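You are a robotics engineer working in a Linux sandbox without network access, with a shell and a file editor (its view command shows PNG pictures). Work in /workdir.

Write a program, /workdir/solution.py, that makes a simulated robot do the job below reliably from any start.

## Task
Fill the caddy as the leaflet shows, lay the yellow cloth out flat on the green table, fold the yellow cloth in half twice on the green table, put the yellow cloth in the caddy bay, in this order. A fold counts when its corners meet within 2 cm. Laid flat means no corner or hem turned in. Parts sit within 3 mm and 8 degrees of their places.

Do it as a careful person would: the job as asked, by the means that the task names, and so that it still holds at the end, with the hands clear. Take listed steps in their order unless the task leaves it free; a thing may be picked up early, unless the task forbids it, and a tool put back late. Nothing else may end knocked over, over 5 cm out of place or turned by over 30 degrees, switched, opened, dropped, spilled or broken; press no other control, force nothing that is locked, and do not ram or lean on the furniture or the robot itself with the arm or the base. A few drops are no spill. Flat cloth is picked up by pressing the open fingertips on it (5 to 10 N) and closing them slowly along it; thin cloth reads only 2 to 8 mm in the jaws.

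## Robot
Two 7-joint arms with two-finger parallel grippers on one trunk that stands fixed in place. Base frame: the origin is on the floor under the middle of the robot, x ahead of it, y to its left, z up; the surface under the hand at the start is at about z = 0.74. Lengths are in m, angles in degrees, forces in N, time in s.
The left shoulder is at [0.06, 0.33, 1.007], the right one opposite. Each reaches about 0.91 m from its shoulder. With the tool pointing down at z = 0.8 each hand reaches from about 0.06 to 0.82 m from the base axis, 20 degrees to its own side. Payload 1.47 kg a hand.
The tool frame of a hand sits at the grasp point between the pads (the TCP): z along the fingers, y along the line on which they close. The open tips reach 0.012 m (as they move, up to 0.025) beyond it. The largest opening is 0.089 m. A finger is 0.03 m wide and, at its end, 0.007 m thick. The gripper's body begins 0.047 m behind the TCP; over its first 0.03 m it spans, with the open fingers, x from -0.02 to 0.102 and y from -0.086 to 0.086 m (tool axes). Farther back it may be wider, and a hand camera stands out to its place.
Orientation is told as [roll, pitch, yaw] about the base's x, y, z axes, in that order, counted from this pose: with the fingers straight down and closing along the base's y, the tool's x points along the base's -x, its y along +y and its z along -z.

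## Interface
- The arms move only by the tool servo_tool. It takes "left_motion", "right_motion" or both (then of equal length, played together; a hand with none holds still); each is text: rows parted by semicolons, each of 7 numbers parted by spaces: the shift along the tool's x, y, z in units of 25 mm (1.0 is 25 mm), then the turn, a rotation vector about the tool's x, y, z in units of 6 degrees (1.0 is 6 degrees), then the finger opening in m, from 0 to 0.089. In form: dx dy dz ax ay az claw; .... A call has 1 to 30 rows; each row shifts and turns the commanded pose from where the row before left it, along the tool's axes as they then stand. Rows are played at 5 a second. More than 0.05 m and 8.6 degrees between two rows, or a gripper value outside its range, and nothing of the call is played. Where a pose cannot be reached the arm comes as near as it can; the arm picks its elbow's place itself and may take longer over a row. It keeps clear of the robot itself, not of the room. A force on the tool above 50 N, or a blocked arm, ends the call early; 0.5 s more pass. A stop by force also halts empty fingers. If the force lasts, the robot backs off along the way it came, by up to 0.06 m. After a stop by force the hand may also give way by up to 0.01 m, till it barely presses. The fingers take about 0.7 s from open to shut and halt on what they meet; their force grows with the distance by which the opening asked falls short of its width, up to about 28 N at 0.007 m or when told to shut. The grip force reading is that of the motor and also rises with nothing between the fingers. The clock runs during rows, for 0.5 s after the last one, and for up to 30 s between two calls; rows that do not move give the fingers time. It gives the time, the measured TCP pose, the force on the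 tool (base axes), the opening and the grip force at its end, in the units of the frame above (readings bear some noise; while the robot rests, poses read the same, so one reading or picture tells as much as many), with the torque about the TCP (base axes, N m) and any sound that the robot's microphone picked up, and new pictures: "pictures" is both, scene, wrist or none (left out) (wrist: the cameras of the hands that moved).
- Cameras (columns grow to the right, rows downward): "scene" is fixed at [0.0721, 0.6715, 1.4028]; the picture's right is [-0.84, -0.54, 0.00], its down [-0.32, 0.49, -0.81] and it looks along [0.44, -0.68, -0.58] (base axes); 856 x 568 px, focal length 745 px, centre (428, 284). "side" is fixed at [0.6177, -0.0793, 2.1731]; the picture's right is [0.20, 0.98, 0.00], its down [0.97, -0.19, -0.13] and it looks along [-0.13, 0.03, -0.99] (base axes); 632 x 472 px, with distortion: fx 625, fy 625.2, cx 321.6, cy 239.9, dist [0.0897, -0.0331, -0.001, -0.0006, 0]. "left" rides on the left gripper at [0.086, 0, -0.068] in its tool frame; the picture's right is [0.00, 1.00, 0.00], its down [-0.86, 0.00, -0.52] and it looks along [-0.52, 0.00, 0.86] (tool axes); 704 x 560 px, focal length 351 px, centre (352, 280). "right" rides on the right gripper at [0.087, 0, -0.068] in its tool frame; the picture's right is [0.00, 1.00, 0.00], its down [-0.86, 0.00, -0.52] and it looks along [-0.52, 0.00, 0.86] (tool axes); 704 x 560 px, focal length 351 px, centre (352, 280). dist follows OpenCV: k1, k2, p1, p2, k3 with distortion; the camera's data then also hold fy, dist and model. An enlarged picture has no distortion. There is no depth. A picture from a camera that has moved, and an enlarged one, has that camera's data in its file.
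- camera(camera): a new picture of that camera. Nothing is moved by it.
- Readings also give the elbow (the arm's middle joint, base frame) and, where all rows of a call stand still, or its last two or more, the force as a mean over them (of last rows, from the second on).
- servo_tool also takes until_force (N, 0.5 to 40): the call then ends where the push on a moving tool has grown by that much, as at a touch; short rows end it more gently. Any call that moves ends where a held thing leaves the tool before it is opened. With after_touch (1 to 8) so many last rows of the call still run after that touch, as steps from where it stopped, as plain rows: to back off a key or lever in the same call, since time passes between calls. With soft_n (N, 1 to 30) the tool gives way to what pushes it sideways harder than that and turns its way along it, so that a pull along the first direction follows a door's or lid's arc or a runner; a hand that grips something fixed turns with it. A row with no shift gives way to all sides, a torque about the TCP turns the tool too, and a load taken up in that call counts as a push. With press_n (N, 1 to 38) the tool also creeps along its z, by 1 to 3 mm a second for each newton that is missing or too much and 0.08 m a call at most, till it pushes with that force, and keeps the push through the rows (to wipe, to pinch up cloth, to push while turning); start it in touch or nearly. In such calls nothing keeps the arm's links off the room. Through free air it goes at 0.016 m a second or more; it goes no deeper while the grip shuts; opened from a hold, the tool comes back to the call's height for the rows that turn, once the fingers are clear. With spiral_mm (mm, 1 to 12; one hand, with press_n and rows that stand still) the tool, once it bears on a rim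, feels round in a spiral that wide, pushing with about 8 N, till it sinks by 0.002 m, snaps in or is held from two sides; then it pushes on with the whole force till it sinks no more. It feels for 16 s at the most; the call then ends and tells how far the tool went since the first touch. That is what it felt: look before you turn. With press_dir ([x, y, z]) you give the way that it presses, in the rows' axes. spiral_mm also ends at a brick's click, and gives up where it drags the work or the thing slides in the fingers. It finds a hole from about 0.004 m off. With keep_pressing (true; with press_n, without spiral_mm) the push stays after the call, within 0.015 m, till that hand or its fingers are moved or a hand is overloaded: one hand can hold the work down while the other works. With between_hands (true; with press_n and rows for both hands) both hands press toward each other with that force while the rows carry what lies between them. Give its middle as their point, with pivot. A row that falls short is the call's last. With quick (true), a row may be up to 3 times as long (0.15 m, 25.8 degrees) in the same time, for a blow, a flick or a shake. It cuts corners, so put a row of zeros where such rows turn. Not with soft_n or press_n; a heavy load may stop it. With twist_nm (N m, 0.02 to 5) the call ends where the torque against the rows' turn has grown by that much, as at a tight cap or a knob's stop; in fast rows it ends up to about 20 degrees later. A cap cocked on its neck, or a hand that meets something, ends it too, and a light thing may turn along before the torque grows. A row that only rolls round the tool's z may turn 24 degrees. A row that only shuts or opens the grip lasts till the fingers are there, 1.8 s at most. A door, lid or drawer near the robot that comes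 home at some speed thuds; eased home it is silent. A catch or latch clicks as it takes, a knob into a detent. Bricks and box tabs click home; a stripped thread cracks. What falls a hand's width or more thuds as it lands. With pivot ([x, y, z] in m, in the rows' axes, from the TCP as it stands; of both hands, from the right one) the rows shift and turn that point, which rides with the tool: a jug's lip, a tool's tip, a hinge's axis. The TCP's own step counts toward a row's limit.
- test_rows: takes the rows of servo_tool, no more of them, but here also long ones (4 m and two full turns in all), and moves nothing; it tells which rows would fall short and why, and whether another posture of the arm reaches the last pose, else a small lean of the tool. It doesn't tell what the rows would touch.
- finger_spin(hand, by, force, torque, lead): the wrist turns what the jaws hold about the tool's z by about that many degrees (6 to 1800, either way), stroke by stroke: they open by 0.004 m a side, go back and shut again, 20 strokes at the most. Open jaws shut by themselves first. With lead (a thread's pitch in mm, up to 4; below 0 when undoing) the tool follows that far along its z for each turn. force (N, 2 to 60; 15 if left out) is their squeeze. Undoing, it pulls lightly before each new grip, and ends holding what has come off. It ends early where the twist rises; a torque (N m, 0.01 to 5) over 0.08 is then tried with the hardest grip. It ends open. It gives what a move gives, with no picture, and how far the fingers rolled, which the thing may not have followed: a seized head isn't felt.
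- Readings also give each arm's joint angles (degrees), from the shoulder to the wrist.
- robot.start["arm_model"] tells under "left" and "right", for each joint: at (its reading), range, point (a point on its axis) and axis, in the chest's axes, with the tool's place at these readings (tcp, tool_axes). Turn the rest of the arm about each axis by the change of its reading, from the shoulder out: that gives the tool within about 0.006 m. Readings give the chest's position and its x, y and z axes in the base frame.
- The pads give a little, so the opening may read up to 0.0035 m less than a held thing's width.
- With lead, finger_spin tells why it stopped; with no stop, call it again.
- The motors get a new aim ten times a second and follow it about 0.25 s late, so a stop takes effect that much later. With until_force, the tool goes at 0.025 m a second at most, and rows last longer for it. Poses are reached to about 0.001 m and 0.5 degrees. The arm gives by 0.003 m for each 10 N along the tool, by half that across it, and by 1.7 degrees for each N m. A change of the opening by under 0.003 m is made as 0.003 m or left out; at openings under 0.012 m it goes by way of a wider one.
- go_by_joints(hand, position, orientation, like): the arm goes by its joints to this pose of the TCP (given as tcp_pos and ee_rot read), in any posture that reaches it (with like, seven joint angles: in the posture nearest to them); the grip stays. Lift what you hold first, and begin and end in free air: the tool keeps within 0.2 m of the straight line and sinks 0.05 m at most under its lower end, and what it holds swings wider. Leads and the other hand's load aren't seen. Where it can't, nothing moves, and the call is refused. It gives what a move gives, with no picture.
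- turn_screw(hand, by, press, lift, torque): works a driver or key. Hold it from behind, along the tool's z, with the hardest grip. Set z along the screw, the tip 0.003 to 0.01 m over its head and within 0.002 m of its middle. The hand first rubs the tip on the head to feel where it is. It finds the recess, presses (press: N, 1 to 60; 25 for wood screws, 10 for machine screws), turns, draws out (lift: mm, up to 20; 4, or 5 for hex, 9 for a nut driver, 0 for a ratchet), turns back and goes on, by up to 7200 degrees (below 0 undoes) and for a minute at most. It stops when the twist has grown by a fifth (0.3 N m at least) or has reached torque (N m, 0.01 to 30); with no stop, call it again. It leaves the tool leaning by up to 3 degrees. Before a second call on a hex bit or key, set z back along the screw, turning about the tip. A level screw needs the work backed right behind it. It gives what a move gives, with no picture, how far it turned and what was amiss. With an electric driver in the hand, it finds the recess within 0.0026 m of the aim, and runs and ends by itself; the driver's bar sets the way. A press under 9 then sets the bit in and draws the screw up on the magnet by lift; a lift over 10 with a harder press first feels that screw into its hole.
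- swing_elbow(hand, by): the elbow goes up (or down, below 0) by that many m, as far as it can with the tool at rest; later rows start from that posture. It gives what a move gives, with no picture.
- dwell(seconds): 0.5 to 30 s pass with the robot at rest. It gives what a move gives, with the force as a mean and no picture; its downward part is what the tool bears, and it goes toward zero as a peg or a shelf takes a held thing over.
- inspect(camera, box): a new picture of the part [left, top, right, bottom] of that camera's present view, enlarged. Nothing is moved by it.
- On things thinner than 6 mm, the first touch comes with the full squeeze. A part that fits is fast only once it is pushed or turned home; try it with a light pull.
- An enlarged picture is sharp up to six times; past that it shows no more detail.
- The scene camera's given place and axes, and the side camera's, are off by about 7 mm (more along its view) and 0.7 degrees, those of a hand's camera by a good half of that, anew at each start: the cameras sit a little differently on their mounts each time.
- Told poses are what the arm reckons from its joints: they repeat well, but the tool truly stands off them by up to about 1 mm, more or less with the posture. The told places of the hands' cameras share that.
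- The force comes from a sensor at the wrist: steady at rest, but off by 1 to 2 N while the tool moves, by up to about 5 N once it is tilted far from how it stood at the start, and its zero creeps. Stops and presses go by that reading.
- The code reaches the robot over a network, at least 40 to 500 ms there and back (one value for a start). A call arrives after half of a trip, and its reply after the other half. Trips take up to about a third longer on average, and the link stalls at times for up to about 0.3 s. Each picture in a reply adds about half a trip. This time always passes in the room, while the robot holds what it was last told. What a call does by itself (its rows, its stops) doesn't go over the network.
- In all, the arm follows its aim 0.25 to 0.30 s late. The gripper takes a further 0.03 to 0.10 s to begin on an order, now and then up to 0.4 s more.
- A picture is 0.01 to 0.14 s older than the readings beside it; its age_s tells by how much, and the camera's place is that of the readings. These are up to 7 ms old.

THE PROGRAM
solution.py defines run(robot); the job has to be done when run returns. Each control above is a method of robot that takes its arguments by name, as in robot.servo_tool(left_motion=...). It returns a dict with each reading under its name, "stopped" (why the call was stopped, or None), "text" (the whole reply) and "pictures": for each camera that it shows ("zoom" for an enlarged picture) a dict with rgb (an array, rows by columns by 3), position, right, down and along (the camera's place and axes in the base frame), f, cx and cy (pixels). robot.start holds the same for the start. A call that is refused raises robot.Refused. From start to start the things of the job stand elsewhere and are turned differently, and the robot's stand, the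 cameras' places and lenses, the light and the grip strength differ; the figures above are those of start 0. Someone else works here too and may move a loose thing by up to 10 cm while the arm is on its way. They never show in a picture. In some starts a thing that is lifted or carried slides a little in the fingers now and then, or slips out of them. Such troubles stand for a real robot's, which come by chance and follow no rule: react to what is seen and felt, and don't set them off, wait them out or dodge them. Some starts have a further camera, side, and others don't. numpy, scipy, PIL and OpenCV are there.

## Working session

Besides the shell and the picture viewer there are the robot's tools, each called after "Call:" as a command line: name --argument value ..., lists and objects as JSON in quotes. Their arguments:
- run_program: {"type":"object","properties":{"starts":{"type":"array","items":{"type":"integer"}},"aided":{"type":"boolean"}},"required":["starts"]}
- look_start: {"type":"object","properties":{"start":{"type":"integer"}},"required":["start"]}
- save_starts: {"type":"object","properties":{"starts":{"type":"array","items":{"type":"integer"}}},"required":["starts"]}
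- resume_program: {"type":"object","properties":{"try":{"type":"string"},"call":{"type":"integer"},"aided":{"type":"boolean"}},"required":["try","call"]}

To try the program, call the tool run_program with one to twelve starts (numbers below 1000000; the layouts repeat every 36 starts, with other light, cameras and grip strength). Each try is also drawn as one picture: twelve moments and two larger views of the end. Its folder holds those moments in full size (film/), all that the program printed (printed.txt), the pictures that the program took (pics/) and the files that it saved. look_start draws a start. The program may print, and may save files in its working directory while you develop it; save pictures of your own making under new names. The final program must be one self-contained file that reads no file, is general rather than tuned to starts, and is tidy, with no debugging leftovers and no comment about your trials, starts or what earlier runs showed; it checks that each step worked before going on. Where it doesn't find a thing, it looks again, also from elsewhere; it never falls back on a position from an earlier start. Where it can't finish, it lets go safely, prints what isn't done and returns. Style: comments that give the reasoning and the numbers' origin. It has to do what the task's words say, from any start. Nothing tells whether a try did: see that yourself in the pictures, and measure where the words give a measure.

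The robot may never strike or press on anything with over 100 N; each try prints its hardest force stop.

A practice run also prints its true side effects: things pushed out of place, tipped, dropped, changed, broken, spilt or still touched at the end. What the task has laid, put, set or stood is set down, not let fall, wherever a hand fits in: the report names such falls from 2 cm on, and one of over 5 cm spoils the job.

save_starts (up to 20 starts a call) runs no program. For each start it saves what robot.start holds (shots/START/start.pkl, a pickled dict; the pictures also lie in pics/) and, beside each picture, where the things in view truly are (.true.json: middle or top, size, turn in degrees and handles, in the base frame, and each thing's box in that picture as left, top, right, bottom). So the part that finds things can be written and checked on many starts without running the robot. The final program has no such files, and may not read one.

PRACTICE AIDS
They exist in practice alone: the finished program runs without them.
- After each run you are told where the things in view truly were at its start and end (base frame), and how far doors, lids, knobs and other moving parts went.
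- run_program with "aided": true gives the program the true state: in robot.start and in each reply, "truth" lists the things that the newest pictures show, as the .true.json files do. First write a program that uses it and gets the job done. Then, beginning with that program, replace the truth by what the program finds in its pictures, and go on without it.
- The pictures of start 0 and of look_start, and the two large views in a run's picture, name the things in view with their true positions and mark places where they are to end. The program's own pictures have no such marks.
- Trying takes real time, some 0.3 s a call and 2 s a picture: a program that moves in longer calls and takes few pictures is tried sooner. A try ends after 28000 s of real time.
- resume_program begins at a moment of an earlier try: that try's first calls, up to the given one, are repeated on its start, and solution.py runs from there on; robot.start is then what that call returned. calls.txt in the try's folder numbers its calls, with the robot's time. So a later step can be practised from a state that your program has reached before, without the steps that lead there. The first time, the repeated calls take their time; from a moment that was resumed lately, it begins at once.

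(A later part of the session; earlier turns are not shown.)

```bash
cd /workdir && cat src/10_core.py src/60_fill.py
```

```text
from functools import cached_property
from itertools import product

import numpy as np
import cv2
from scipy.ndimage import gaussian_filter1d, map_coordinates
from scipy.optimize import least_squares, minimize
from scipy.spatial.transform import Rotation

# ---------------------------------------------------------------- the robot

TABLE = 0.74                # table height, from the task's text
TIP = 0.025                 # nearly shut fingertips reach this far beyond the TCP
WIDE = 0.089                # largest opening
SHOULDER = {"left": np.array([0.06, 0.33, 1.007]), "right": np.array([0.06, -0.33, 1.007])}
# From the arm model: upper arm and forearm together are 0.649 m long; the TCP lies
# 0.247 m beyond the wrist along the tool and 0.076 m beside it.
ARM, WRIST_BACK, WRIST_SIDE = 0.649, 0.247, 0.076
DOWN = np.diag([-1.0, 1.0, -1.0])   # tool axes at roll, pitch and yaw 0


class Trouble(Exception):
    """A step did not go as planned; the caller looks again and decides anew."""


def unit(v):
    return np.asarray(v, float) / max(np.linalg.norm(v), 1e-9)


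def heading(v):
    return np.degrees(np.arctan2(v[1], v[0]))


def towards(angle):
    return np.array([np.cos(np.radians(angle)), np.sin(np.radians(angle))])


def wrap(angle, period=360.0):
    return (angle + period / 2) % period - period / 2


def lean_matrix(lean):
    return cv2.Rodrigues(np.radians([lean[1], -lean[0], 0.0]))[0]


class Pose:
    """A TCP pose: place, yaw, and lean (the level direction in which the fingers point
    away from straight down; its length is the angle). The yaw is not wrapped, so that
    a move between two poses turns the way that the last joint has room for."""

    def __init__(self, xy, z, yaw, lean=(0.0, 0.0)):
        self.p = np.array([xy[0], xy[1], z], float)
        self.yaw = float(yaw)
        self.lean = np.array(lean, float)
        c, s = towards(yaw)
        self.axes = lean_matrix(self.lean) @ np.array([[c, -s, 0], [s, c, 0], [0, 0, 1]]) @ DOWN

    def world(self, points):
        return self.p + np.asarray(points) @ self.axes.T

    def at(self, z):
        return Pose(self.p, z, self.yaw, self.lean)

    def shifted(self, d):
        return Pose(self.p + d, self.p[2] + d[2], self.yaw, self.lean)

    def mix(self, other, t):
        p = self.p + t * (other.p - self.p)
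        return Pose(p, p[2], self.yaw + t * (other.yaw - self.yaw), self.lean + t * (other.lean - self.lean))

    def row_to(self, other, opening):
        """The servo's row, in its units of 25 mm and 6 degrees."""
        spin = Rotation.from_matrix(self.axes.T @ other.axes).as_rotvec(degrees=True)
        return [*(self.axes.T @ (other.p - self.p) / 0.025), *(spin / 6), opening]


def azimuth(hand, p):
    return heading(np.asarray(p[:2]) - SHOULDER[hand][:2])


def mid_yaw(hand, p):
    """The yaw at which the last joint is in the middle of its range."""
    return azimuth(hand, p) + (180.0 if hand == "left" else -180.0)


def yaw_choices(hand, p, yaw, period=180.0):
    """The yaws, whole periods apart, that the last joint (175 degrees each way) allows."""
    all_turns = yaw + period * np.arange(-round(720 / period), round(720 / period) + 1)
    return [y for y in all_turns if abs(y - mid_yaw(hand, p)) <= 172]


def stretch_of(hand, pose):
    """Distance from shoulder to wrist at this pose."""
    z = pose.axes[:, 2]
    d = pose.p - WRIST_BACK * z - SHOULDER[hand]
    along = d @ z
    return np.hypot(along, np.linalg.norm(d - along * z) - WRIST_SIDE)


def reaching(hand, xy, z, yaw, spare=0.02):
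    """The pose at this place with the least outward lean that brings it into reach."""
    out = towards(azimuth(hand, xy))
    for angle in range(0, 76, 3):
        pose = Pose(xy, z, yaw, angle * out)
        if stretch_of(hand, pose) <= ARM - spare:
            break
    return pose


class Arm:
    """The arm's kinematics, from the model that the robot gives at the start."""

    def __init__(self, hand, start):
        model, chest = start["arm_model"][hand], np.array(start["chest position"])
        self.hand, self.at, self.range = hand, np.array(model["at"]), np.array(model["range"])
        self.axis, self.point = [unit(a) for a in model["axis"]], np.array(model["point"]) + chest
        self.tcp, self.tool = np.array(model["tcp"]) + chest, np.array(model["tool_axes"]).T

    def forward(self, joints):
        """The TCP, the tool's axes, and a point on each joint's axis and its direction."""
        turn, shift, points, axes = np.eye(3), np.zeros(3), [], []
        for axis, point, angle in zip(self.axis, self.point, np.radians(joints - self.at)):
            points.append(turn @ point + shift)
            axes.append(turn @ axis)
            turn = turn @ cv2.Rodrigues(axis * angle)[0]
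            shift = points[-1] - turn @ point
        return turn @ self.tcp + shift, turn @ self.tool, np.array(points), np.array(axes)

    def solve(self, pose):
        """The joint angles for a pose with the elbow straight up (third joint at 0), which
        keeps it from the wall and the wrist from its ends; None if there are none."""
        if stretch_of(self.hand, pose) > ARM:
            return None
        sign = 1 if self.hand == "left" else -1
        joints = np.array([-sign * azimuth(self.hand, pose.p), 10, 0, 95, 0, 70, sign * (pose.yaw - mid_yaw(self.hand, pose.p))])
        free = np.arange(7) != 2
        for _ in range(25):
            tcp, tool, points, axes = self.forward(joints)
            miss = np.concatenate([pose.p - tcp, 0.3 * cv2.Rodrigues(pose.axes @ tool.T)[0].ravel()])
            if np.linalg.norm(miss) < 0.0005:
                # The elbow is straight at 23 degrees; near that the tool can't be steered.
                inside = np.all(joints > self.range[:, 0] + 5) and np.all(joints < self.range[:, 1] - 5) and joints[3] > 40
                return joints if inside and abs(joints[4]) < 100 else None
            slopes = np.vstack([np.cross(axes, tcp - points).T, 0.3 * axes.T])[:, free]
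            step = np.degrees(np.linalg.solve(slopes.T @ slopes + 1e-5 * np.eye(6), slopes.T @ miss))
            joints[free] += step * min(1, 25 / np.abs(step).max())
        return None


class Rig:
    """Moves in the base frame, on top of the robot's rows."""

    def __init__(self, robot):
        self.robot = robot
        self.now = dict(robot.start)
        self.arms = {h: Arm(h, robot.start) for h in SHOULDER}
        self.asked = {h: 0.0 if self.width(h) < 0.012 else self.width(h) for h in SHOULDER}
        self.aim = {h: None for h in SHOULDER}              # the commanded poses, where known
        self.mount = {h: np.zeros(6) for h in SHOULDER}     # corrections of the hand cameras

    def note(self, reply):
        self.now.update(reply)
        return reply

    @staticmethod
    def check(stopped):
        if stopped:
            raise Trouble(stopped)

    def width(self, hand):
        return self.now[hand + "_grip_width"]

    def force(self, hand):
        return np.array(self.now[hand + "_contact_force"], float)

    def joints(self, hand):
        return np.array(self.now[hand + "_joint angles"], float)

    def pose(self, hand):
        p, joints = self.now[hand + "_tcp_pos"], self.joints(hand)
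        axes = Rotation.from_euler("xyz", self.now[hand + "_ee_rot"], degrees=True).as_matrix() @ DOWN
        lean = unit(axes[:2, 2]) * np.degrees(np.arccos(np.clip(-axes[2, 2], -1, 1)))
        yaw = heading(lean_matrix(lean).T @ axes @ DOWN[:, 0])
        near = mid_yaw(hand, p) + (joints[6] if hand == "left" else -joints[6])
        return Pose(p, p[2], near + wrap(yaw - near), lean)

    def commanded(self, hand):
        """Rows count from the commanded pose. The arm rests up to 1 mm and 0.5 degrees off
        it, so the reading stands in for it only where it is not known."""
        aim = self.aim[hand]
        return aim if aim is not None and self.is_at(hand, aim, 0.002, 1.0) else self.pose(hand)

    def is_at(self, hand, pose, within=0.003, degrees=2.5):
        now = self.pose(hand)
        return (np.linalg.norm(now.p - pose.p) < within
                and np.hypot(now.yaw - pose.yaw, np.linalg.norm(now.lean - pose.lean)) < degrees)

    def swing(self, hand, pose, joints):
        """Goes to a pose by the joints, each turning evenly to these angles. The robot refuses
        a swing that strays far from the straight line; such a one is made in three parts."""
        def attempt(position, axes, like):
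            angles = Rotation.from_matrix(axes @ DOWN).as_euler("xyz", degrees=True)
            try:
                self.note(self.robot.go_by_joints(hand=hand, position=position.tolist(), orientation=angles.tolist(), like=like.tolist()))
            except self.robot.Refused:
                return "the move was refused"
            return self.now["stopped"]

        first, self.aim[hand] = self.joints(hand), pose
        stopped = attempt(pose.p, pose.axes, joints)
        if stopped == "the move was refused":
            for between in (first + (joints - first) / 3, joints - (joints - first) / 3):
                self.check(attempt(*self.arms[hand].forward(between)[:2], between))
            stopped = attempt(pose.p, pose.axes, joints)
        return stopped

    def play(self, rows, **options):
        """Plays rows of any number; tells why they were stopped, or None."""
        if "press_n" in options:
            self.aim.update({hand: None for hand in rows})
        for i in range(0, len(next(iter(rows.values()))), 30):
            texts = {h + "_motion": ";".join(" ".join("%.5f" % v for v in row) for row in r[i:i + 30])
                     for h, r in rows.items()}
            try:
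                stopped = self.note(self.robot.servo_tool(**texts, **options))["stopped"]
            except self.robot.Refused:
                stopped = "the move was refused"
            if stopped:
                self.aim.update({hand: None for hand in rows})
                return stopped
        return None

    def go(self, ways, grip=None, speed=0.22, settle=0, **options):
        """Moves one or both hands, in step, through their lists of poses."""
        ways = {h: [self.commanded(h)] + (w if isinstance(w, list) else [w]) for h, w in ways.items()}
        for hand in ways if grip is not None else ():
            self.asked[hand] = grip
        rows = {h: [] for h in ways}
        turn = 16.0 if options.get("quick") else 8.0        # degrees a row; 8.6 are allowed
        for k in range(len(next(iter(ways.values()))) - 1):
            count = max(max(np.linalg.norm(w[k + 1].p - w[k].p) / (speed / 5),
                            np.hypot(w[k + 1].yaw - w[k].yaw, np.linalg.norm(w[k + 1].lean - w[k].lean)) / turn)
                        for w in ways.values())
            count = max(1, int(np.ceil(count)))
            for hand, w in ways.items():
                steps = [w[k].mix(w[k + 1], i / count) for i in range(count + 1)]
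                rows[hand] += [a.row_to(b, self.asked[hand]) for a, b in zip(steps, steps[1:])]
        for hand in ways:
            self.aim[hand] = ways[hand][-1]
            rows[hand] += [[0] * 6 + [self.asked[hand]]] * settle
        return self.play(rows, **options)

    def glide(self, hand, stations):
        """Moves a hand and its fingers together, slowly, through these poses with their openings.
        The arm follows a row later than the fingers do, so its part comes a row earlier."""
        rows = []
        for (a, before), (b, after) in zip([(self.commanded(hand), self.asked[hand])] + stations, stations):
            count = int(np.ceil(max(np.linalg.norm(b.p - a.p) / 0.007, abs(after - before) / 0.008, 1)))
            rows += [a.mix(b, i / count).row_to(a.mix(b, (i + 1) / count), before + (after - before) * i / count) for i in range(count)]
        self.aim[hand], self.asked[hand] = stations[-1]
        return self.play({hand: rows + [[0] * 6 + [self.asked[hand]]]})

    def fingers(self, hands, openings, **options):
        """Sets the openings one after the other, with the tools at rest."""
        for hand in hands:
            self.asked[hand] = openings[-1]
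        return self.play({h: [[0] * 6 + [w] for w in openings] for h in hands}, **options)

    def look(self, hand):
        picture = self.note(self.robot.camera(camera=hand))["pictures"][hand]
        return View(picture, self.mount[hand], self.width(hand))


class View:
    """A picture with its pinhole camera, corrected by a shift and a turn in its own axes."""

    def __init__(self, picture, mount=np.zeros(6), opening=WIDE):
        self.rgb, self.opening = picture["rgb"], opening
        self.told_origin = np.array(picture["position"], float)
        told = np.column_stack([picture["right"], picture["down"], picture["along"]])
        self.told_axes = Rotation.from_matrix(told).as_matrix()
        self.lens = np.array([[picture["f"], 0, picture["cx"] - 0.5],
                              [0, picture.get("fy", picture["f"]), picture["cy"] - 0.5], [0, 0, 1]])
        if picture.get("dist") is not None:
            self.rgb = cv2.undistort(self.rgb, self.lens, np.array(picture["dist"], float))
        self.correct(mount)

    @cached_property
    def image(self):
        return balanced(self.rgb)

    @cached_property
    def masks(self):
        return colour_masks(self.image)

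    def correct(self, mount):
        self.origin = self.told_origin + self.told_axes @ mount[:3]
        self.axes = self.told_axes @ Rotation.from_rotvec(mount[3:]).as_matrix()

    def pixel(self, points):
        q = (np.asarray(points, float) - self.origin) @ self.axes @ self.lens.T
        return q[..., :2] / np.maximum(q[..., 2:], 1e-6)

    def pixel_size(self, point):
        return max((point - self.origin) @ self.axes[:, 2], 0.02) / self.lens[0, 0]

    def point(self, pixels, z):
        """Where the rays through these pixels meet the level z."""
        pixels = np.asarray(pixels, float)
        rays = np.concatenate([pixels, np.ones_like(pixels[..., :1])], -1) @ np.linalg.inv(self.lens).T @ self.axes.T
        return self.origin + rays * (z - self.origin[2]) / rays[..., 2:]

    def from_above(self, image, corner, size, z, step=0.001):
        """The image laid out on the level z: rows run along x and columns along y from the corner."""
        level = np.column_stack([[0, step, 0], [step, 0, 0], np.array([*corner, z]) - self.origin])
        shape = (int(size[1] / step), int(size[0] / step))
        return cv2.warpPerspective(image, self.lens @ self.axes.T @ level, shape,
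                                   flags=cv2.INTER_LINEAR | cv2.WARP_INVERSE_MAP)


# ---------------------------------------------------------------- getting to know the table

def empty_holes(bench):
    return [name for name in HOLES if name not in bench.stowed]


def block_middle(bench):
    return lifted(bench.caddy.world(((NEAR_ROW + FAR_ROW) / 2 - 0.01, 0)), CADDY_TOP)


def search_caddy(bench):
    """Finds the caddy roughly: in what the cameras show now, else from above with the right hand."""
< truncated lines 333-375 >
... raise Trouble("the caddy's edges were not seen well")


def note_parts(bench, view):
    """Takes the places of the parts that this picture shows better than they are known, or
    surely; gives how well it shows each."""
    def allowed(xy):
        leaflet = turned(xy - bench.leaflet.xy, -bench.leaflet.angle) if bench.leaflet else (-1, 0)
        return (np.any(np.abs(bench.caddy.local(xy)) > CADDY_HALF) and bench.front < xy[0] < bench.front + 0.68
                and bench.right_end < xy[1] < bench.caddy.xy[1] + 0.3 and (leaflet[0] < 0 or abs(leaflet[1]) > SHEET_HALF)
                and not any(n == name and np.linalg.norm(xy - place) < 0.02 for n, place in bench.mirages))

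    shares = {}
    for name in set(PARTS) - bench.stowed:
        known = bench.spots.get(name)
        found = sightings(view, name, allowed) + ([refit(view, name, known)] if known else [])
        shares[name], spot = max(found, key=lambda f: f[0], default=(0, None))
        if shares[name] > LIKELY:
            # What is printed on the leaflet or lies on the floor shifts from one view to the next.
            trust = shares[name] + 0.2 * bool(known and np.linalg.norm(spot.xy - known.xy) < 0.006)
            if trust > min(bench.trust.get(name, 0), SURE):
                if known and np.linalg.norm(spot.xy-known.xy)>0.008: log('   MOVED',name,spot.xy-known.xy,err(name,spot),trust) #D
                bench.spots[name], bench.trust[name] = spot, trust
    return shares


def survey_parts(bench, names):
    """Looks over the table right of the caddy, from one place after another, till these parts are seen."""
    middle = (bench.right_end + bench.caddy.xy[1] - CADDY_HALF[1]) / 2
    for ahead, aside, distance in ((0.3, 0, 0.38), (0.14, 0, 0.34), (0.42, -0.05, 0.3), (0.3, 0.12, 0.3), (0.15, -0.1, 0.3),
                                   (0.25, 0.3, 0.36), (0.15, 0.5, 0.36)):
        if all(bench.trust.get(name, 0) > (SURE if aside < 0.2 else LIKELY) for name in names):
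            break
        target = (bench.front + ahead, middle + aside, TABLE)
        yaw = np.clip(bench.rig.pose("right").yaw, *(mid_yaw("right", target) + np.array([-150, 150])))
        try:
            note_parts(bench, bench.look_at("right", target, distance, yaw))
        except Trouble:
            continue


def park(bench, hand, farther=0.0):
    """Takes a hand out of the other's way, to its own side of the caddy."""
    side = 1 if hand == "left" else -1
    xy = (0.42, side * (max(0.3, side * bench.caddy.xy[1] + (0.42 if hand == "left" else 0.36)) + farther))
    pose = Pose(xy, 1.06, mid_yaw(hand, xy) - side * 90)
    if not bench.rig.is_at(hand, pose, 0.01):
        bench.travel(hand, pose)


def get_bearings(bench):
    """Finds the caddy, the leaflet and the table's edges, and sets both hand cameras right."""
    rig = bench.rig
    views = search_caddy(bench)[1:]
    bench.leaflet = find_leaflet(views, bench.caddy)
    park(bench, "left")
    views = calibrate(bench, "right")
    bench.leaflet = find_leaflet(views, bench.caddy) or bench.leaflet
    for ahead in (-0.1, 0.0, -0.16):
        view = bench.look_at("right", lifted(bench.caddy.world((ahead, -0.3)), TABLE), 0.36, rig.pose("right").yaw)
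        edges = table_edges(view, bench.caddy)
        if edges:
            bench.front, bench.right_end = edges
            log('EDGES',np.array(edges)-bench.caddy.xy,bench.leaflet and (bench.leaflet.xy,bench.leaflet.angle)) #D
            note_parts(bench, view)
            break
    else:
        raise Trouble("the table's edges were not seen")
    # The left camera needs the empty holes too. The caddy's place stays as the right hand saw it.
    park(bench, "right")
    caddy = bench.caddy
    calibrate(bench, "left")
    if np.linalg.norm(bench.caddy.xy - caddy.xy) < 0.003:
        bench.caddy = caddy
    park(bench, "left")


def track_caddy(bench, view):
    """Follows small shifts of the caddy, as when a part rubs on a rim; False if this picture
    does not show it near its place."""
    caddy, _, support = fit_caddy([view], bench.caddy, empty_holes(bench), (0.005, 0.002), doubt=0.002)
    log('   CADDY',1000*(caddy.xy-SPY.truth['wooden caddy']['centre'][:2]),'held',1000*(bench.caddy.xy-SPY.truth['wooden caddy']['centre'][:2]),'%.1f %.1f'%(caddy.angle,SPY.truth['wooden caddy']['yaw']+90),support) #D
    if support > 5:
        bench.caddy = caddy
    return support > 5


def find_caddy_again(bench, hand):
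    """Looks at the caddy from high above, for it may have been moved."""
    for turn in (0, 70, -70):
        target = lifted(bench.caddy.xy, CADDY_TOP)
        view = bench.look_at(hand, target, 0.36, np.clip(bench.rig.pose(hand).yaw + turn, *(mid_yaw(hand, target) + np.array([-150, 150]))))
        caddy, support = spot_caddy(bench, view)
        log('AGAIN',support,caddy.xy-SPY.truth['wooden caddy']['centre'][:2]) #D
        if support > 8:
            bench.caddy = caddy
            return
    raise Trouble("the caddy was not found again")


# ---------------------------------------------------------------- filling the caddy

class Grasp:
    """How a part is held: across which of its widths, the bite, the slant of the tool about the
    line of the jaws (it lengthens the reach and keeps the pads upright), and the yaws at which
    it is taken and put in."""

    def __init__(self, part, across, bite, slant):
        self.part, self.across, self.bite, self.slant = part, across, bite, slant
        self.width = part.widths[across]
        self.opening = self.width + 0.012
        self.take_yaw = self.put_yaw = None

    def pose(self, spot, yaw):
        pose = Pose((0, 0), 0, yaw, -self.slant * towards(yaw))
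        # The part's axis passes 12 mm behind the tips; the pad's lowest corner makes the bite.
        cos, sin = towards(abs(self.slant))
        height = spot.z + self.part.height - self.bite + 0.012 * cos + 0.015 * sin
        return pose.shifted(lifted(spot.xy, height) - pose.world((0, 0, tip_reach(self.width) - 0.012)))

    def holds(self, rig):
        return rig.asked["right"] == 0 and abs(rig.width("right") - self.width) < 0.005

    def load(self):
        """Points on the part's lower half, in the tool frame."""
        spot = Spot((0, 0), 90 * (1 - self.across))
        pose = self.pose(spot, 0)
        return (spot.world(np.vstack([lifted(rim(self.part.half, 12)[0], z) for z in (0, self.part.height / 2)])) - pose.p) @ pose.axes


def plan_grasp(bench, name, shunned):
    """The grasp with the most room, both on the table and in the caddy, or None."""
    part, best = PARTS[name], (-np.inf, None)

    def best_yaw(grasp, spot, near, avoid, enough, lift):
        scored, points = [], hand_points(grasp.opening)
        for yaw in yaw_choices("right", spot.xy, spot.angle + 90 * (1 - grasp.across), 180 if part.box else 10):
            pose = grasp.pose(spot, yaw)
            if stretch_of("right", pose.shifted((0, 0, lift))) < ARM - 0.01:
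                gap = min(bench.clearance(pose.world(points), name), enough)
                limit = max(0, abs(yaw - mid_yaw("right", spot.xy)) - 150)
                failed = sum(abs(yaw - y) < 25 for y in avoid)
                # In metres of room: 100 degrees of turning cost 1 mm, as do 5 near the joint's end.
                scored.append((gap - 1e-5 * abs(yaw - near) - 2e-4 * limit - 0.01 * (gap < 0.002) - 0.004 * failed, yaw, pose))
        for score, yaw, pose in sorted(scored, key=lambda s: -s[0]):
            low, high = (bench.posture("right", p) for p in (pose, pose.shifted((0, 0, lift))))
            # The wrist must not pass through its straight position on the way down.
            if low is not None and high is not None and low[5] * high[5] > 60:
                return score, yaw
        return -np.inf, None

    for slant, across, (rank, bite) in product((0, 10, -10, 20, -20, 30, -30, 40, -40), range(len(part.widths)), enumerate(part.bites)):
        cost = 1e-4 * abs(slant) + 0.001 * across + 0.002 * rank
        if 0.015 - cost > best[0]:
            grasp = Grasp(part, across, bite, slant)
            taking, grasp.take_yaw = best_yaw(grasp, bench.spots[name], bench.rig.pose("right").yaw, shunned, 0.01, 0.09)
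            if grasp.take_yaw is not None:
                putting, grasp.put_yaw = best_yaw(grasp, bench.seat(name), grasp.take_yaw, shunned, 0.005, 0.06)
                if taking + putting - cost > best[0]:
                    best = (taking + putting - cost, grasp)
    return best[1]


def locate_part(bench, name, shunned):
    """Finds a part and looks at it from straight above, where an error in height does not turn
    into one in place."""
    for _ in range(5):
        if name not in bench.spots:
            survey_parts(bench, [name])
        if name not in bench.spots:
            bench.mirages.clear()
            raise Trouble("it was not found")
        thought, grasp = bench.spots[name], plan_grasp(bench, name, shunned)
        yaw = grasp.take_yaw if grasp else mid_yaw("right", thought.xy)
        view = bench.look_at("right", lifted(thought.xy, TABLE + PARTS[name].height), 0.17, yaw, (352, 110), grasp.opening if grasp else WIDE)
        bench.trust[name] = 0
        share = note_parts(bench, view)[name]
        if share > LIKELY and np.linalg.norm(bench.spots[name].xy - thought.xy) > 0.015:
            continue
        if share > SURE:
            return
        bench.trust[name] = 0
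        bench.mirages.append((name, bench.spots.pop(name).xy))
    raise Trouble("it was not seen well")


def grip_part(bench, name, grasp):
    rig, spot = bench.rig, bench.spots[name]
    pose = grasp.pose(spot, grasp.take_yaw)
    bench.travel("right", pose.shifted((0, 0, grasp.bite + 0.02)), grasp.opening)
    # A last look from just above it, since things may be moved while the arm is on its way.
    share, seen = refit(rig.look("right"), name, spot)
    log('   hover',name,'%.2f'%share,err(name,seen)) #D
    if share < LIKELY or np.linalg.norm(seen.xy - spot.xy) > 0.004:
        raise Trouble("it is not where it was")
    if rig.go({"right": pose}, speed=0.025, until_force=4) or not rig.is_at("right", pose):
        raise Trouble("the fingers did not get down beside it")
    rig.fingers(["right"], [0.0])
    if not grasp.holds(rig):
        raise Trouble("the grip has the wrong width")
    # The first centimetres are taken gently, as they show whether the grip bears it.
    rig.check(rig.go({"right": pose.shifted((0, 0, 0.03))}, speed=0.05))


def insert_part(bench, name, grasp):
    """Carries the held part to its hole and lowers it in; False if the caddy is no longer there."""
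    def on_rim():
        """On the rim a rounded foot sinks in by up to 3 mm; in the hole, a part that has slid
        down in the fingers stops the hand up to 7 mm early."""
        return rig.pose("right").p[2] - seated.p[2] > depth - 0.008

    rig, depth, angle = bench.rig, grasp.part.depth, bench.caddy.angle
    bench.travel("right", grasp.pose(bench.seat(name), grasp.put_yaw).shifted((0, 0, depth + 0.025)), load=grasp.load(), without=name)
    view = rig.look("right")
    log('   INHAND',name,inhand(name,grasp,bench),rig.width('right')) #D
    if not track_caddy(bench, view):
        return False
    if not grasp.holds(rig):
        raise Trouble("it slipped out of the fingers")
    seated = grasp.pose(bench.seat(name), grasp.put_yaw + bench.caddy.angle - angle)
    rig.go({"right": [seated.shifted((0, 0, depth + 0.015)), seated.shifted((0, 0, -0.002))]}, speed=0.025, until_force=4)
    log('   PUT',name,'short',rig.pose("right").p[2] - seated.p[2]) #D
    if on_rim():
        down = rig.pose("right").axes.T @ (0, 0, -1)
        rig.play({"right": [[0] * 7] * 3}, press_n=6, spiral_mm=4, press_dir=[float(v) for v in down])
        rig.look('right'); log('   SPIRAL',name,rig.pose('right').p-seated.p,inhand(name,grasp,bench)) #D
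    if on_rim():
        rig.go({"right": rig.pose("right").shifted((0, 0, 0.025))}, speed=0.05)
        raise Trouble("it did not go into its hole")
    return True


def let_go(bench, grasp):
    rig = bench.rig
    rig.fingers(["right"], [grasp.width + 0.008] * 2)
    rig.go({"right": rig.commanded("right").shifted((0, 0, grasp.bite + 0.03))}, speed=0.12)


def set_back(bench, name, grasp):
    """Stands a held part where it was taken from or, failing that, on what is below it."""
    rig = bench.rig
    try:
        bench.travel("right", grasp.pose(bench.spots[name], grasp.take_yaw).shifted((0, 0, 0.025)), load=grasp.load(), without=name)
    except Trouble:
        pass
    rig.go({"right": rig.pose("right").at(grasp.pose(bench.spots[name], 0).p[2] - 0.002)}, speed=0.025, until_force=3)


def stow_part(bench, name):
    """Brings one part into its hole, in up to five attempts; gives what went wrong last, or None."""
    rig, shunned, problem = bench.rig, [], "the caddy kept moving"
    for _ in range(5):
        grasp = None
        try:
            locate_part(bench, name, shunned)
            grasp = plan_grasp(bench, name, shunned)
            if grasp is None:
                raise Trouble("it is out of reach")
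            log('PLAN',name,grasp.across,grasp.bite,grasp.slant,grasp.take_yaw,grasp.put_yaw) #D
            grip_part(bench, name, grasp)
            if not insert_part(bench, name, grasp):
                set_back(bench, name, grasp)
                let_go(bench, grasp)
                grasp = None
                find_caddy_again(bench, "right")
                continue
            let_go(bench, grasp)
            bench.stowed.add(name)
            del bench.spots[name]
            # Of a part that sits in its hole, 0.45 of the outline or more agrees with the picture.
            share = refit(rig.look("right"), name, bench.seat(name))[0]
            log('DONE',name,'%.2f'%share,err(name,bench.seat(name)),SPY.truth[TN[name]]['foot_top_z'],SPY.truth[TN[name]]['tilt']) #D
            return None if share > 0.3 else "it does not show in its hole"
        except Trouble as trouble:
            problem = str(trouble)
            log('TROUBLE',name,str(trouble),SPY.truth.get(TN[name])); print('!',name,trouble,end=' ') #D
            if grasp:
                shunned.append(grasp.take_yaw)
                if grasp.holds(rig):
                    set_back(bench, name, grasp)
                let_go(bench, grasp)
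    return problem


def fill_caddy(bench):
    """Puts the parts in as the leaflet shows; gives what is amiss at the end."""
    survey_parts(bench, PARTS)
    log('SURVEY',{n:round(float(t),2) for n,t in bench.trust.items()}) #D
    problems = {name: stow_part(bench, name) for step in STEPS for name in step}
    # A part that was hidden or hemmed in may be free now that the others are gone.
    problems.update({name: stow_part(bench, name) for name in problems if name not in bench.stowed})
    return ["the %s is not in the caddy: %s" % item for item in problems.items() if item[1]]
```

```bash
cd /workdir && cat src/85_fold.py
```

```text
# ---------------------------------------------------------------- folding it and putting it away

TABLE_LENGTH = 1.285


def corners_from(outline, direction):
    """The outline's four corners, anticlockwise; the first two end the side that faces this way."""
    corners = outline.quad()[0]
    return np.roll(corners, -np.argmax((corners + np.roll(corners, -1, 0)) @ direction), 0)


def plan_first_fold(bench, outline):
    """Both hands take the cloth up along its middle line, so that the halves hang side by side
    with their corners together. Set down on the table, the lower half would tuck its corners
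    under; so it is lowered in front of the table and drawn over the edge, which strokes them
    open. Gives the pinches, the poses for them, and the way."""
    near_left, near_right, far_right, far_left = corners_from(outline, towards(180))
    right, left = (near_right + far_right) / 2, (near_left + far_left) / 2
    along = unit(left - right)
    # The layer that goes round the outside of the second fold falls 9 mm short. A line that is
    # 0.7 degrees askew shifts this layer by 3.5 mm, which shares that out between its two ends.
    inward = 0.02 * along - 0.0015 * left_of(along)
    pinches = {"right": Pinch(right + inward, left_of(along), 0.036), "left": Pinch(left - inward, left_of(along), 0.036)}
    poses = {"right": pinches["right"].pose(bench, "right", -90), "left": pinches["left"].pose(bench, "left", 270)}
    half, turn = np.linalg.norm(pinches["left"].xy - pinches["right"].xy) / 2, wrap(90 - heading(along))
    # A half hangs 0.13 m below the fingertips. The strip is to end abreast of the caddy.
    way = [{hand: holding(bench, hand, pinches[hand].xy, 0.155, pose.yaw, pose.lean) for hand, pose in poses.items()}]
    y = bench.caddy.xy[1] + 0.34
    for ahead, height in ((-0.025, 0.16), (-0.025, 0.095), (0.03, 0.075), (0.09, 0.04), (0.145, 0.015), (0.2, 0.006)):
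        # Near the robot the fingers point back at it, which keeps the wrists from its shoulders.
        lean = (-np.clip(350 * (0.335 - bench.front - ahead), 0, 40), 0)
        way.append({hand: holding(bench, hand, (bench.front + ahead, y + side * half), height, poses[hand].yaw + turn, lean)
                    for hand, side in (("right", -1), ("left", 1))})
    if min(arms_apart(bench, station) for station in [poses] + way) < 0.01:
        raise Trouble("the arms would meet")
    return pinches, poses, way


def can_fold(bench, outline):
    try:
        return bool(plan_first_fold(bench, outline))
    except Trouble:
        return False


def first_fold(bench, outline):
    """Makes the first fold; gives the middle of the strip, whose open side is the near one."""
    rig, (pinches, poses, way) = bench.rig, plan_first_fold(bench, outline)
    show(outline,'carry',pinches.values()) #D
    hover(bench, pinches, poses)
    if not outline.agrees_with(rig.look("left"), pinches["left"].xy):
        raise Trouble("the cloth is not where it was")
    take_hold(bench, pinches, poses, 0.002)
    for part in (way[:2], way[2:]):
        rig.check(rig.go(as_ways(part), speed=0.1, settle=1))
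        check_grip(rig, pinches)
    release(rig, list(pinches), towards(0))
    return (way[-1]["left"].p + way[-1]["right"].p)[:2] / 2 - (0.055, 0)


def tipped(xy, height, tilt, slant, opening=0.0, facing=0.0):
    """The left hand with its near fingertip so high above this place. The jaws close in the
    upright plane that faces this way; the fingers point ahead by the tilt and to the left by the slant."""
    ahead, (cos, sin) = towards(facing), towards(tilt)
    fingers = towards(slant) @ np.array([lifted(sin * ahead, -cos), lifted(left_of(ahead), 0)])
    lean = unit(fingers[:2]) * np.degrees(np.arccos(-fingers[2]))
    pose = Pose((0, 0), 0, 270 + facing + wrap(heading(lean_matrix(lean).T @ lifted(cos * ahead, sin)) - facing), lean)
    tip = pose.world((0, -opening / 2, tip_reach(opening)))
    return pose.shifted(lifted(xy, TABLE + height + 0.015 * abs(pose.axes[2, 0])) - tip)


def ease(bench, pose, opening):
    """By how many degrees the left arm stays clear of a folded elbow and of a straight wrist at
    this pose; below 0 where it can't stand so."""
    joints = bench.posture("left", pose)
    if joints is None or bench.clearance(pose.world(hand_points(opening))) < 0.004:
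        return -90
    # The hand's back has to stay 0.17 m from the axis of its own arm's foot.
    back = np.linalg.norm((pose.world((0, 0, -0.22)) - SHOULDER["left"])[:2])
    return min(166 - joints[3], 88 - abs(joints[4]), joints[5] - 15, 300 * (back - 0.17))


class Scoop:
    """Several layers can't be pinched off the table without shifting them. So the folded cloth is
    slid part way over the table's front edge and taken by its faces: the near finger comes up
    from below, while the far one stays 14 mm or more above the table."""

    def __init__(self, bench, outline, cornerwise):
        """It takes the strip by its right end, or the square by its far left corner. The edge
        lies so near the shoulder that the arm needs a place far to the left, and a slant. A
        corner can be taken with flatter fingers, as they may point along the edge; that bends
        it less, which would shift its layers."""
        def merit(option):
            y, self.slant = option
            poses = [self.pose((bench.front - 0.04, y), height, self.opening) for height in (0.035, -self.dip)]
            return min(10, *(ease(bench, pose, self.opening) for pose in poses)) - 0.3 * abs(self.slant - slants[0]) - y

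        self.bench, self.outline, self.edge, self.cornerwise = bench, outline, bench.front, cornerwise
        self.side, self.layers = (90, 4) if cornerwise else (-90, 2)
        self.length = np.linalg.norm(((-1, 0, 1, 0) if cornerwise else (-0.5, -0.5, 0.5, 0.5)) @ corners_from(outline, towards(self.side)))
        self.tilt, self.facing, slants = (55, -48, (0,)) if cornerwise else (30, 0, (-15, -20, -25, -30, -35))
        # Such overhangs are enough to grip and still stand out stiffly. A square lies with its
        # diagonal turned towards the fingers, as far as its side stays on the table.
        self.overhang, self.lie = (0.037, -25) if cornerwise else (0.0195, 0)
        # So far below the table the near pad passes under the drooping overhang.
        self.dip, self.opening = (0.036, 0.062) if cornerwise else (0.027, 0.083)
        self.left_end = bench.right_end + TABLE_LENGTH
        self.y, self.slant = max(product(np.arange(self.left_end - 0.08, bench.caddy.xy[1] + 0.3, -0.02), slants), key=merit)

    def pose(self, xy, height, opening):
        return tipped(xy, height, self.tilt, self.slant, opening, self.facing)

    def look(self, middle):
        """The table's edge is taken from the picture that shows the cloth, so that its errors cancel."""
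        self.outline = look_at_cloth(self.bench, middle, 0.23 + 0.65 * self.length, TABLE + 0.003)
        show(self.outline,'over') #D
        view, corner = self.outline.view, (self.bench.front - 0.03, self.outline.middle[1] - 0.15)
        green = view.from_above(view.masks["table"].astype(np.float32), corner, (0.06, 0.3), TABLE)
        plain = (green[:15].max(0) < 0.5) & (green[-15:].min(0) > 0.5)
        if plain.sum() > 20:
            self.edge = corner[0] + 0.001 * (len(green) - 0.5 - np.median(green[:, plain].sum(0)))
        log('   EDGE',self.edge-self.bench.front,plain.sum()) #D

    def slide(self):
        """Slides the cloth as a whole under both fingertips till it overhangs the edge; gives its
        near and far ends there. The overhang droops out of sight, so it is reckoned from the far end."""
        bench, rig = self.bench, self.bench.rig
        park(bench, "right")
        for _ in range(6):
            a, b, c, d = corners_from(self.outline, towards(self.side))
            far, inward = (c, unit(unit(c - b) + unit(c - d))) if self.cornerwise else ((c + d) / 2, unit(c + d - a - b))
            middle, turn = far - self.length / 2 * inward, wrap(self.lie - heading(inward))
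            goal = (self.edge - self.overhang, self.y) + self.length / 2 * towards(self.lie)
            log('   SLIDE',middle-goal,turn,self.length,self.y) #D
            if abs(turn) < 4 and np.all(np.abs(middle - goal) < (0.005 if self.cornerwise else 0.003, 0.015)):
                return far - self.length * inward, far
            pinch = Pinch(middle, inward, 0.08)
            pose = pinch.pose(bench, "left", 210 - turn / 2)
            hover(bench, {"left": pinch}, {"left": pose})
            if not self.outline.agrees_with(rig.look("left"), (a + d) / 2):
                self.look(middle)
                continue
            rig.check(rig.go({"left": pose.shifted((0, 0, 0.02))}))
            press_down(rig, "left", pose, pinch.opening)
            # It is turned where all of it stays on the table.
            radius = np.linalg.norm(c - middle) + 0.005
            stops = [(self.edge + radius, min(goal[1], self.left_end - radius))] * int(abs(turn) > 20) + [goal]
            way = [Pose(xy, rig.pose("left").p[2], pose.yaw + turn) for xy in stops]
            rig.check(rig.go({"left": way}, speed=0.06, settle=1, **{**pressing(pose), "press_n": 5}))
            rig.go({"left": rig.pose("left").shifted((0, 0, 0.05))})
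            self.side += turn
            self.look(goal)
        raise Trouble("the cloth did not slide to the edge")

    def course(self, near):
        """Places, heights and openings for the near fingertip: down clear of the overhang, on
        under it, and up, so that the pad carries the cloth round the edge while the jaws narrow."""
        if self.cornerwise:
            under = np.array([self.edge - 0.016, near[1] - 0.016])
            clear, rise = under - 0.04 * towards(self.facing), ((0, -0.012, 0.034), (0, -0.002, 0.014))
        else:
            # The strip's open side is the limper one, so the hand takes it 10 mm nearer to that.
            under = np.array([self.edge - 0.011, near[1] + 0.01])
            clear, rise = under - (0.024, 0), ((0.004, 0, 0.057), (0.008, 0.005, 0.047), (0.008, 0.006, 0.014))
        return ([(clear, 0.035, self.opening), (clear, -self.dip, self.opening), (under, -self.dip, self.opening)]
                + [(under + (on, 0), height, opening) for on, height, opening in rise])

    def take(self):
        """Gives the place of the grip, and the near and far ends that the cloth had before it."""
        bench, rig = self.bench, self.bench.rig
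        for _ in range(3):
            near, far = self.slide()
            if self.cornerwise:
                check_caddy(bench)
                park(bench, "right")
            course = self.course(near)
            stations = [(self.pose(*station), station[2]) for station in course]
            bench.travel("left", *stations[0])
            watch(bench,'before','left') #D
            for part in (stations[1:2], stations[2:3], stations[3:]):
                rig.check(rig.glide("left", part))
                if not rig.is_at("left", part[-1][0], 0.004):
                    raise Trouble("the hand fell short")
            rig.fingers(["left"], [0.0])
            print('w%.1f'%(1000*rig.width('left')),end=' '); watch(bench,'shut','left') #D
            # A layer reads 1.1 to 1.3 mm in the jaws; one that stands crosswise in them, 6 mm more.
            surplus = rig.width("left") - 0.0011 * self.layers
            if -0.0005 < surplus < 0.003:
                return course[-1][0], near, far
            rig.fingers(["left"], [0.014] * 2)
            rig.check(rig.glide("left", stations[-2::-1]))
            self.overhang -= 0.0035 * np.sign(surplus)
            self.look((near + far) / 2)
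        raise Trouble("the cloth's layers were not all caught")

    def holding(self, xy, height, tilt, slant, facing=0.0):
        """The pose nearest to this tilt and slant at which the arm is at ease; at the very end of
        its reach, up to 0.03 m short of the place."""
        changes = sorted(product(range(-50, 46, 5), (0, 5, -5, 10, -10, -15)), key=lambda change: abs(change[0]) + 2 * abs(change[1]))
        for short, (more, aside) in product(np.arange(0, 0.031, 0.005), changes):
            pose = tipped(xy - short * towards(azimuth("left", xy)), height, tilt + more, slant + aside, 0.0, facing)
            if stretch_of("left", pose) < ARM - 0.012 and ease(self.bench, pose, 0.03) > 0:
                return pose
        raise Trouble("a place for the cloth is out of reach")

    def carry(self, way):
        rig = self.bench.rig
        rig.check(rig.go({"left": way}, speed=0.1, settle=1))
        check_grip(rig, ["left"])


def second_fold(bench, outline):
    """Two hands don't fit side by side on the strip, but it is stiff enough to be turned over by
    one end. Gives the middle of the square, whose open corner is the far left one."""
    scoop = Scoop(bench, outline, False)
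    first, near, far = scoop.take()
    # From here the held end falls about 7 mm beyond the other; on the way into the bay it draws back by 10.
    last = far + (near[0] - scoop.edge + 0.0015, 0.01)
    # The arch stays inside the half circle that the free 0.13 m of cloth allow.
    arch = ((0.04, 0.032, 28), (0.15, 0.071, 22), (0.5, 0.099, 3), (0.8, 0.066, -13), (0.97, 0.02, -15), (1, 0.012, -15))
    scoop.carry([scoop.holding(first + t * (last - first), height, tilt, scoop.slant) for t, height, tilt in arch])
    watch(bench,'laid','left') #D
    release(bench.rig, ["left"], towards(0))
    return far - (SIDE / 4, 0)


def into_bay(bench, outline):
    """Takes the square by its open corner, so that its own corners stay together, and draws it
    into the bay with that corner leading: the near wall strokes flat what trails behind.
    Gives its middle; the open corner is the far right one."""
    rig, scoop = bench.rig, Scoop(bench, outline, True)
    under = scoop.take()[0]
    # In a bay that is far away it goes to the left end.
    aside = np.clip(np.linalg.norm(bench.caddy.xy - SHOULDER["left"][:2]) - 0.74, 0, 0.03)
    middle, ahead = bench.caddy.world(BAY_MIDDLE + (0.008, 0.005 + aside)), bench.caddy.angle - 45
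    skew = scoop.lie - scoop.facing

    def holding_it(xy, height, tilt, diagonal, hung):
        """The grip is askew to the diagonal. As far as the cloth hangs, a slant makes up for
        that, since a side corner that stands out flops over."""
        return scoop.holding(xy, height, tilt, -hung * skew, diagonal - (1 - hung) * skew)

    # It hangs 0.18 m below the fingertips, and the held corner falls 0.04 m beyond them.
    free, outside = under + 0.13 * towards(scoop.lie), middle - 0.18 * towards(ahead)
    way = [holding_it(under + t * (free - under), height, tilt, scoop.lie, hung)
           for t, height, tilt, hung in ((0.1, 0.04, 35, 0.3), (0.4, 0.11, 15, 0.7), (1, 0.2, 5, 1))]
    way += [holding_it(free + t * (outside - free), 0.215, 0, scoop.lie + t * (ahead - 180 - scoop.lie), 1) for t in (0.25, 0.5, 0.75)]
    way += [holding_it(middle + on * towards(ahead), height, tilt, ahead - 180, hung) for on, height, tilt, hung in
            ((-0.18, 0.2, 0, 1), (-0.11, 0.188, 0, 1), (-0.05, 0.15, 5, 0.8), (0, 0.1, 10, 0.5), (0.03, 0.058, 15, 0.25),
             *(((0.04, 0.046, 20, 0.15), (0.049, 0.036, 20, 0.1)) if VAR else ((0.048, 0.032, 15, 0.1), (0.058, 0.018, 15, 0))))]
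    for part in (way[:3], way[3:7], way[7:-1]):
        scoop.carry(part)
        watch(bench,'way','left') #D
    rig.go({"left": way[-1]}, speed=0.025, until_force=4)
    rig.fingers(["left"], [0.016] * 3)
    for on, up in ((0.008, 0.003), (0, 0.05)):
        rig.go({"left": rig.commanded("left").shifted(lifted(on * towards(ahead - skew), up))}, grip=0.034, speed=0.05, settle=1)
    return middle


def hand_for(bench, xy):
    """The left hand if it reaches this place upright (0.69 m), or as well as the right one.
    The other hand makes room."""
    far = {hand: np.linalg.norm(xy - shoulder[:2]) for hand, shoulder in SHOULDER.items()}
    hand, other = ("left", "right") if far["left"] < max(0.69, far["right"]) else ("right", "left")
    park(bench, other)
    return hand


class OpenCorner:
    """The corner of the folded square that points this way, at which the cloth's own corners should meet."""

    def __init__(self, bench, outline, direction):
        corners = outline.quad()[0]
        corners = np.roll(corners, -np.argmax(corners @ direction), 0)
        self.bench, self.outline, self.xy = bench, outline, corners[0]
        self.back, self.aside = sorted((unit(other - self.xy) for other in corners[[1, 3]]), key=lambda leg: abs(leg[1]))

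    def upper_shortfall(self):
        """How far inside the corner's sides the upper layers end. Their hems show as lines that are
        3 percent darker than the cloth round them, and longer than any speck of grain (12 mm)."""
        back, aside = np.mgrid[0:0.075:0.0005, 0:0.075:0.0005]
        places = lifted(self.xy + back[..., None] * self.back + aside[..., None] * self.aside, self.outline.z)
        view = self.outline.view
        light = np.log1p(map_coordinates(view.rgb[..., :2].sum(2, float), view.pixel(places).T[::-1], order=1).T)
        depth = np.minimum(back, aside)
        dark = (cv2.GaussianBlur(light, (0, 0), 5) - cv2.GaussianBlur(light, (0, 0), 1.4) > 0.03) & (depth > 0.005)
        _, labels, boxes, _ = cv2.connectedComponentsWithStats(dark.astype(np.uint8))
        hems = dark & (boxes[labels, 2:4].max(2) > 24)
        return np.percentile(depth[hems], 95) if hems.any() else 0.0

    def touch(self, hand, pose):
        """Presses the shut fingertips (14 by 30 mm) down at this pose; gives their height."""
        rig, above = self.bench.rig, pose.shifted((0, 0, 0.034))
        if rig.is_at(hand, above, 0.1):
            rig.check(rig.go({hand: [above, pose.shifted((0, 0, 0.022))]}, grip=0.0, speed=0.12))
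        else:
            self.bench.travel(hand, above, 0.0)
        press_down(rig, hand, pose, 0.0)
        height = rig.pose(hand).p[2]
        log('   TOUCH',1000*(height-pose.p[2]),float(rig.force(hand)[2]),pose.lean) #D
        rig.go({hand: rig.pose(hand).at(above.p[2])}, speed=0.12)
        return height

    def lacking_layers(self):
        """Lower layers that end short are hidden. They are missed by touch: the corner's last
        14 mm each way are then thinner than the cloth is farther in."""
        hand, room = hand_for(self.bench, self.xy), self.bench.caddy.in_bay(self.xy)
        overhang = 0.016 if room < -0.03 else min(room - 0.009, 0.016)      # less in the bay
        # Turned by 10 degrees, so that the last joint stays clear of its end.
        probe = Pinch(self.xy + (0.015 - overhang) * self.back + 0.007 * self.aside, turned(self.aside, -10 * (hand == "right")), 0.0)
        try:
            pose = probe.pose(self.bench, hand, mid_yaw(hand, self.xy))
        except Trouble:
            return 0.0      # where no hand fits in, the look has to do
        return (self.touch(hand, pose.shifted(lifted(0.05 * (self.back + self.aside), 0))) - self.touch(hand, pose)) / LAYER

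    def meets(self):
        """With a stack that is up to 10 mm high, 16 mm along the table keep the corners within 2 cm."""
        short,lack=self.upper_shortfall(),self.lacking_layers(); print('M%.0f t%.1f'%(1000*short,1.3*lack),end=' '); log('   LACK',1.3*lack,short); return short<0.016 and lack<0.5 #D
        return self.upper_shortfall() < 0.016 and self.lacking_layers() < 0.5


def look_at_fold(bench, near, length):
    """The outline of the folded cloth, which must be a rectangle of this length and half the
    cloth's width. Layers that lie 20 mm apart would make it 10 mm wider."""
    floor = BAY_FLOOR if bench.caddy.in_bay(near) > 0 else TABLE
    outline = look_at_cloth(bench, near, 0.24 + 0.55 * length, floor + 0.005, hand_for(bench, near - (0.05, 0)))
    corners = corners_from(outline, towards(0))
    excess = np.linalg.norm(corners - np.roll(corners, -1, 0), axis=1) - (length, SIDE / 2, length, SIDE / 2)
    gaps(outline,'F1' if length>0.2 else 'F2' if floor==TABLE else 'BAY'); show(outline,'fold' if floor==TABLE else 'bay') #D
    outline.neat = outline.whole and outline.quad()[1] < 0.014 and np.abs(excess).max() < 0.012
    return outline
```

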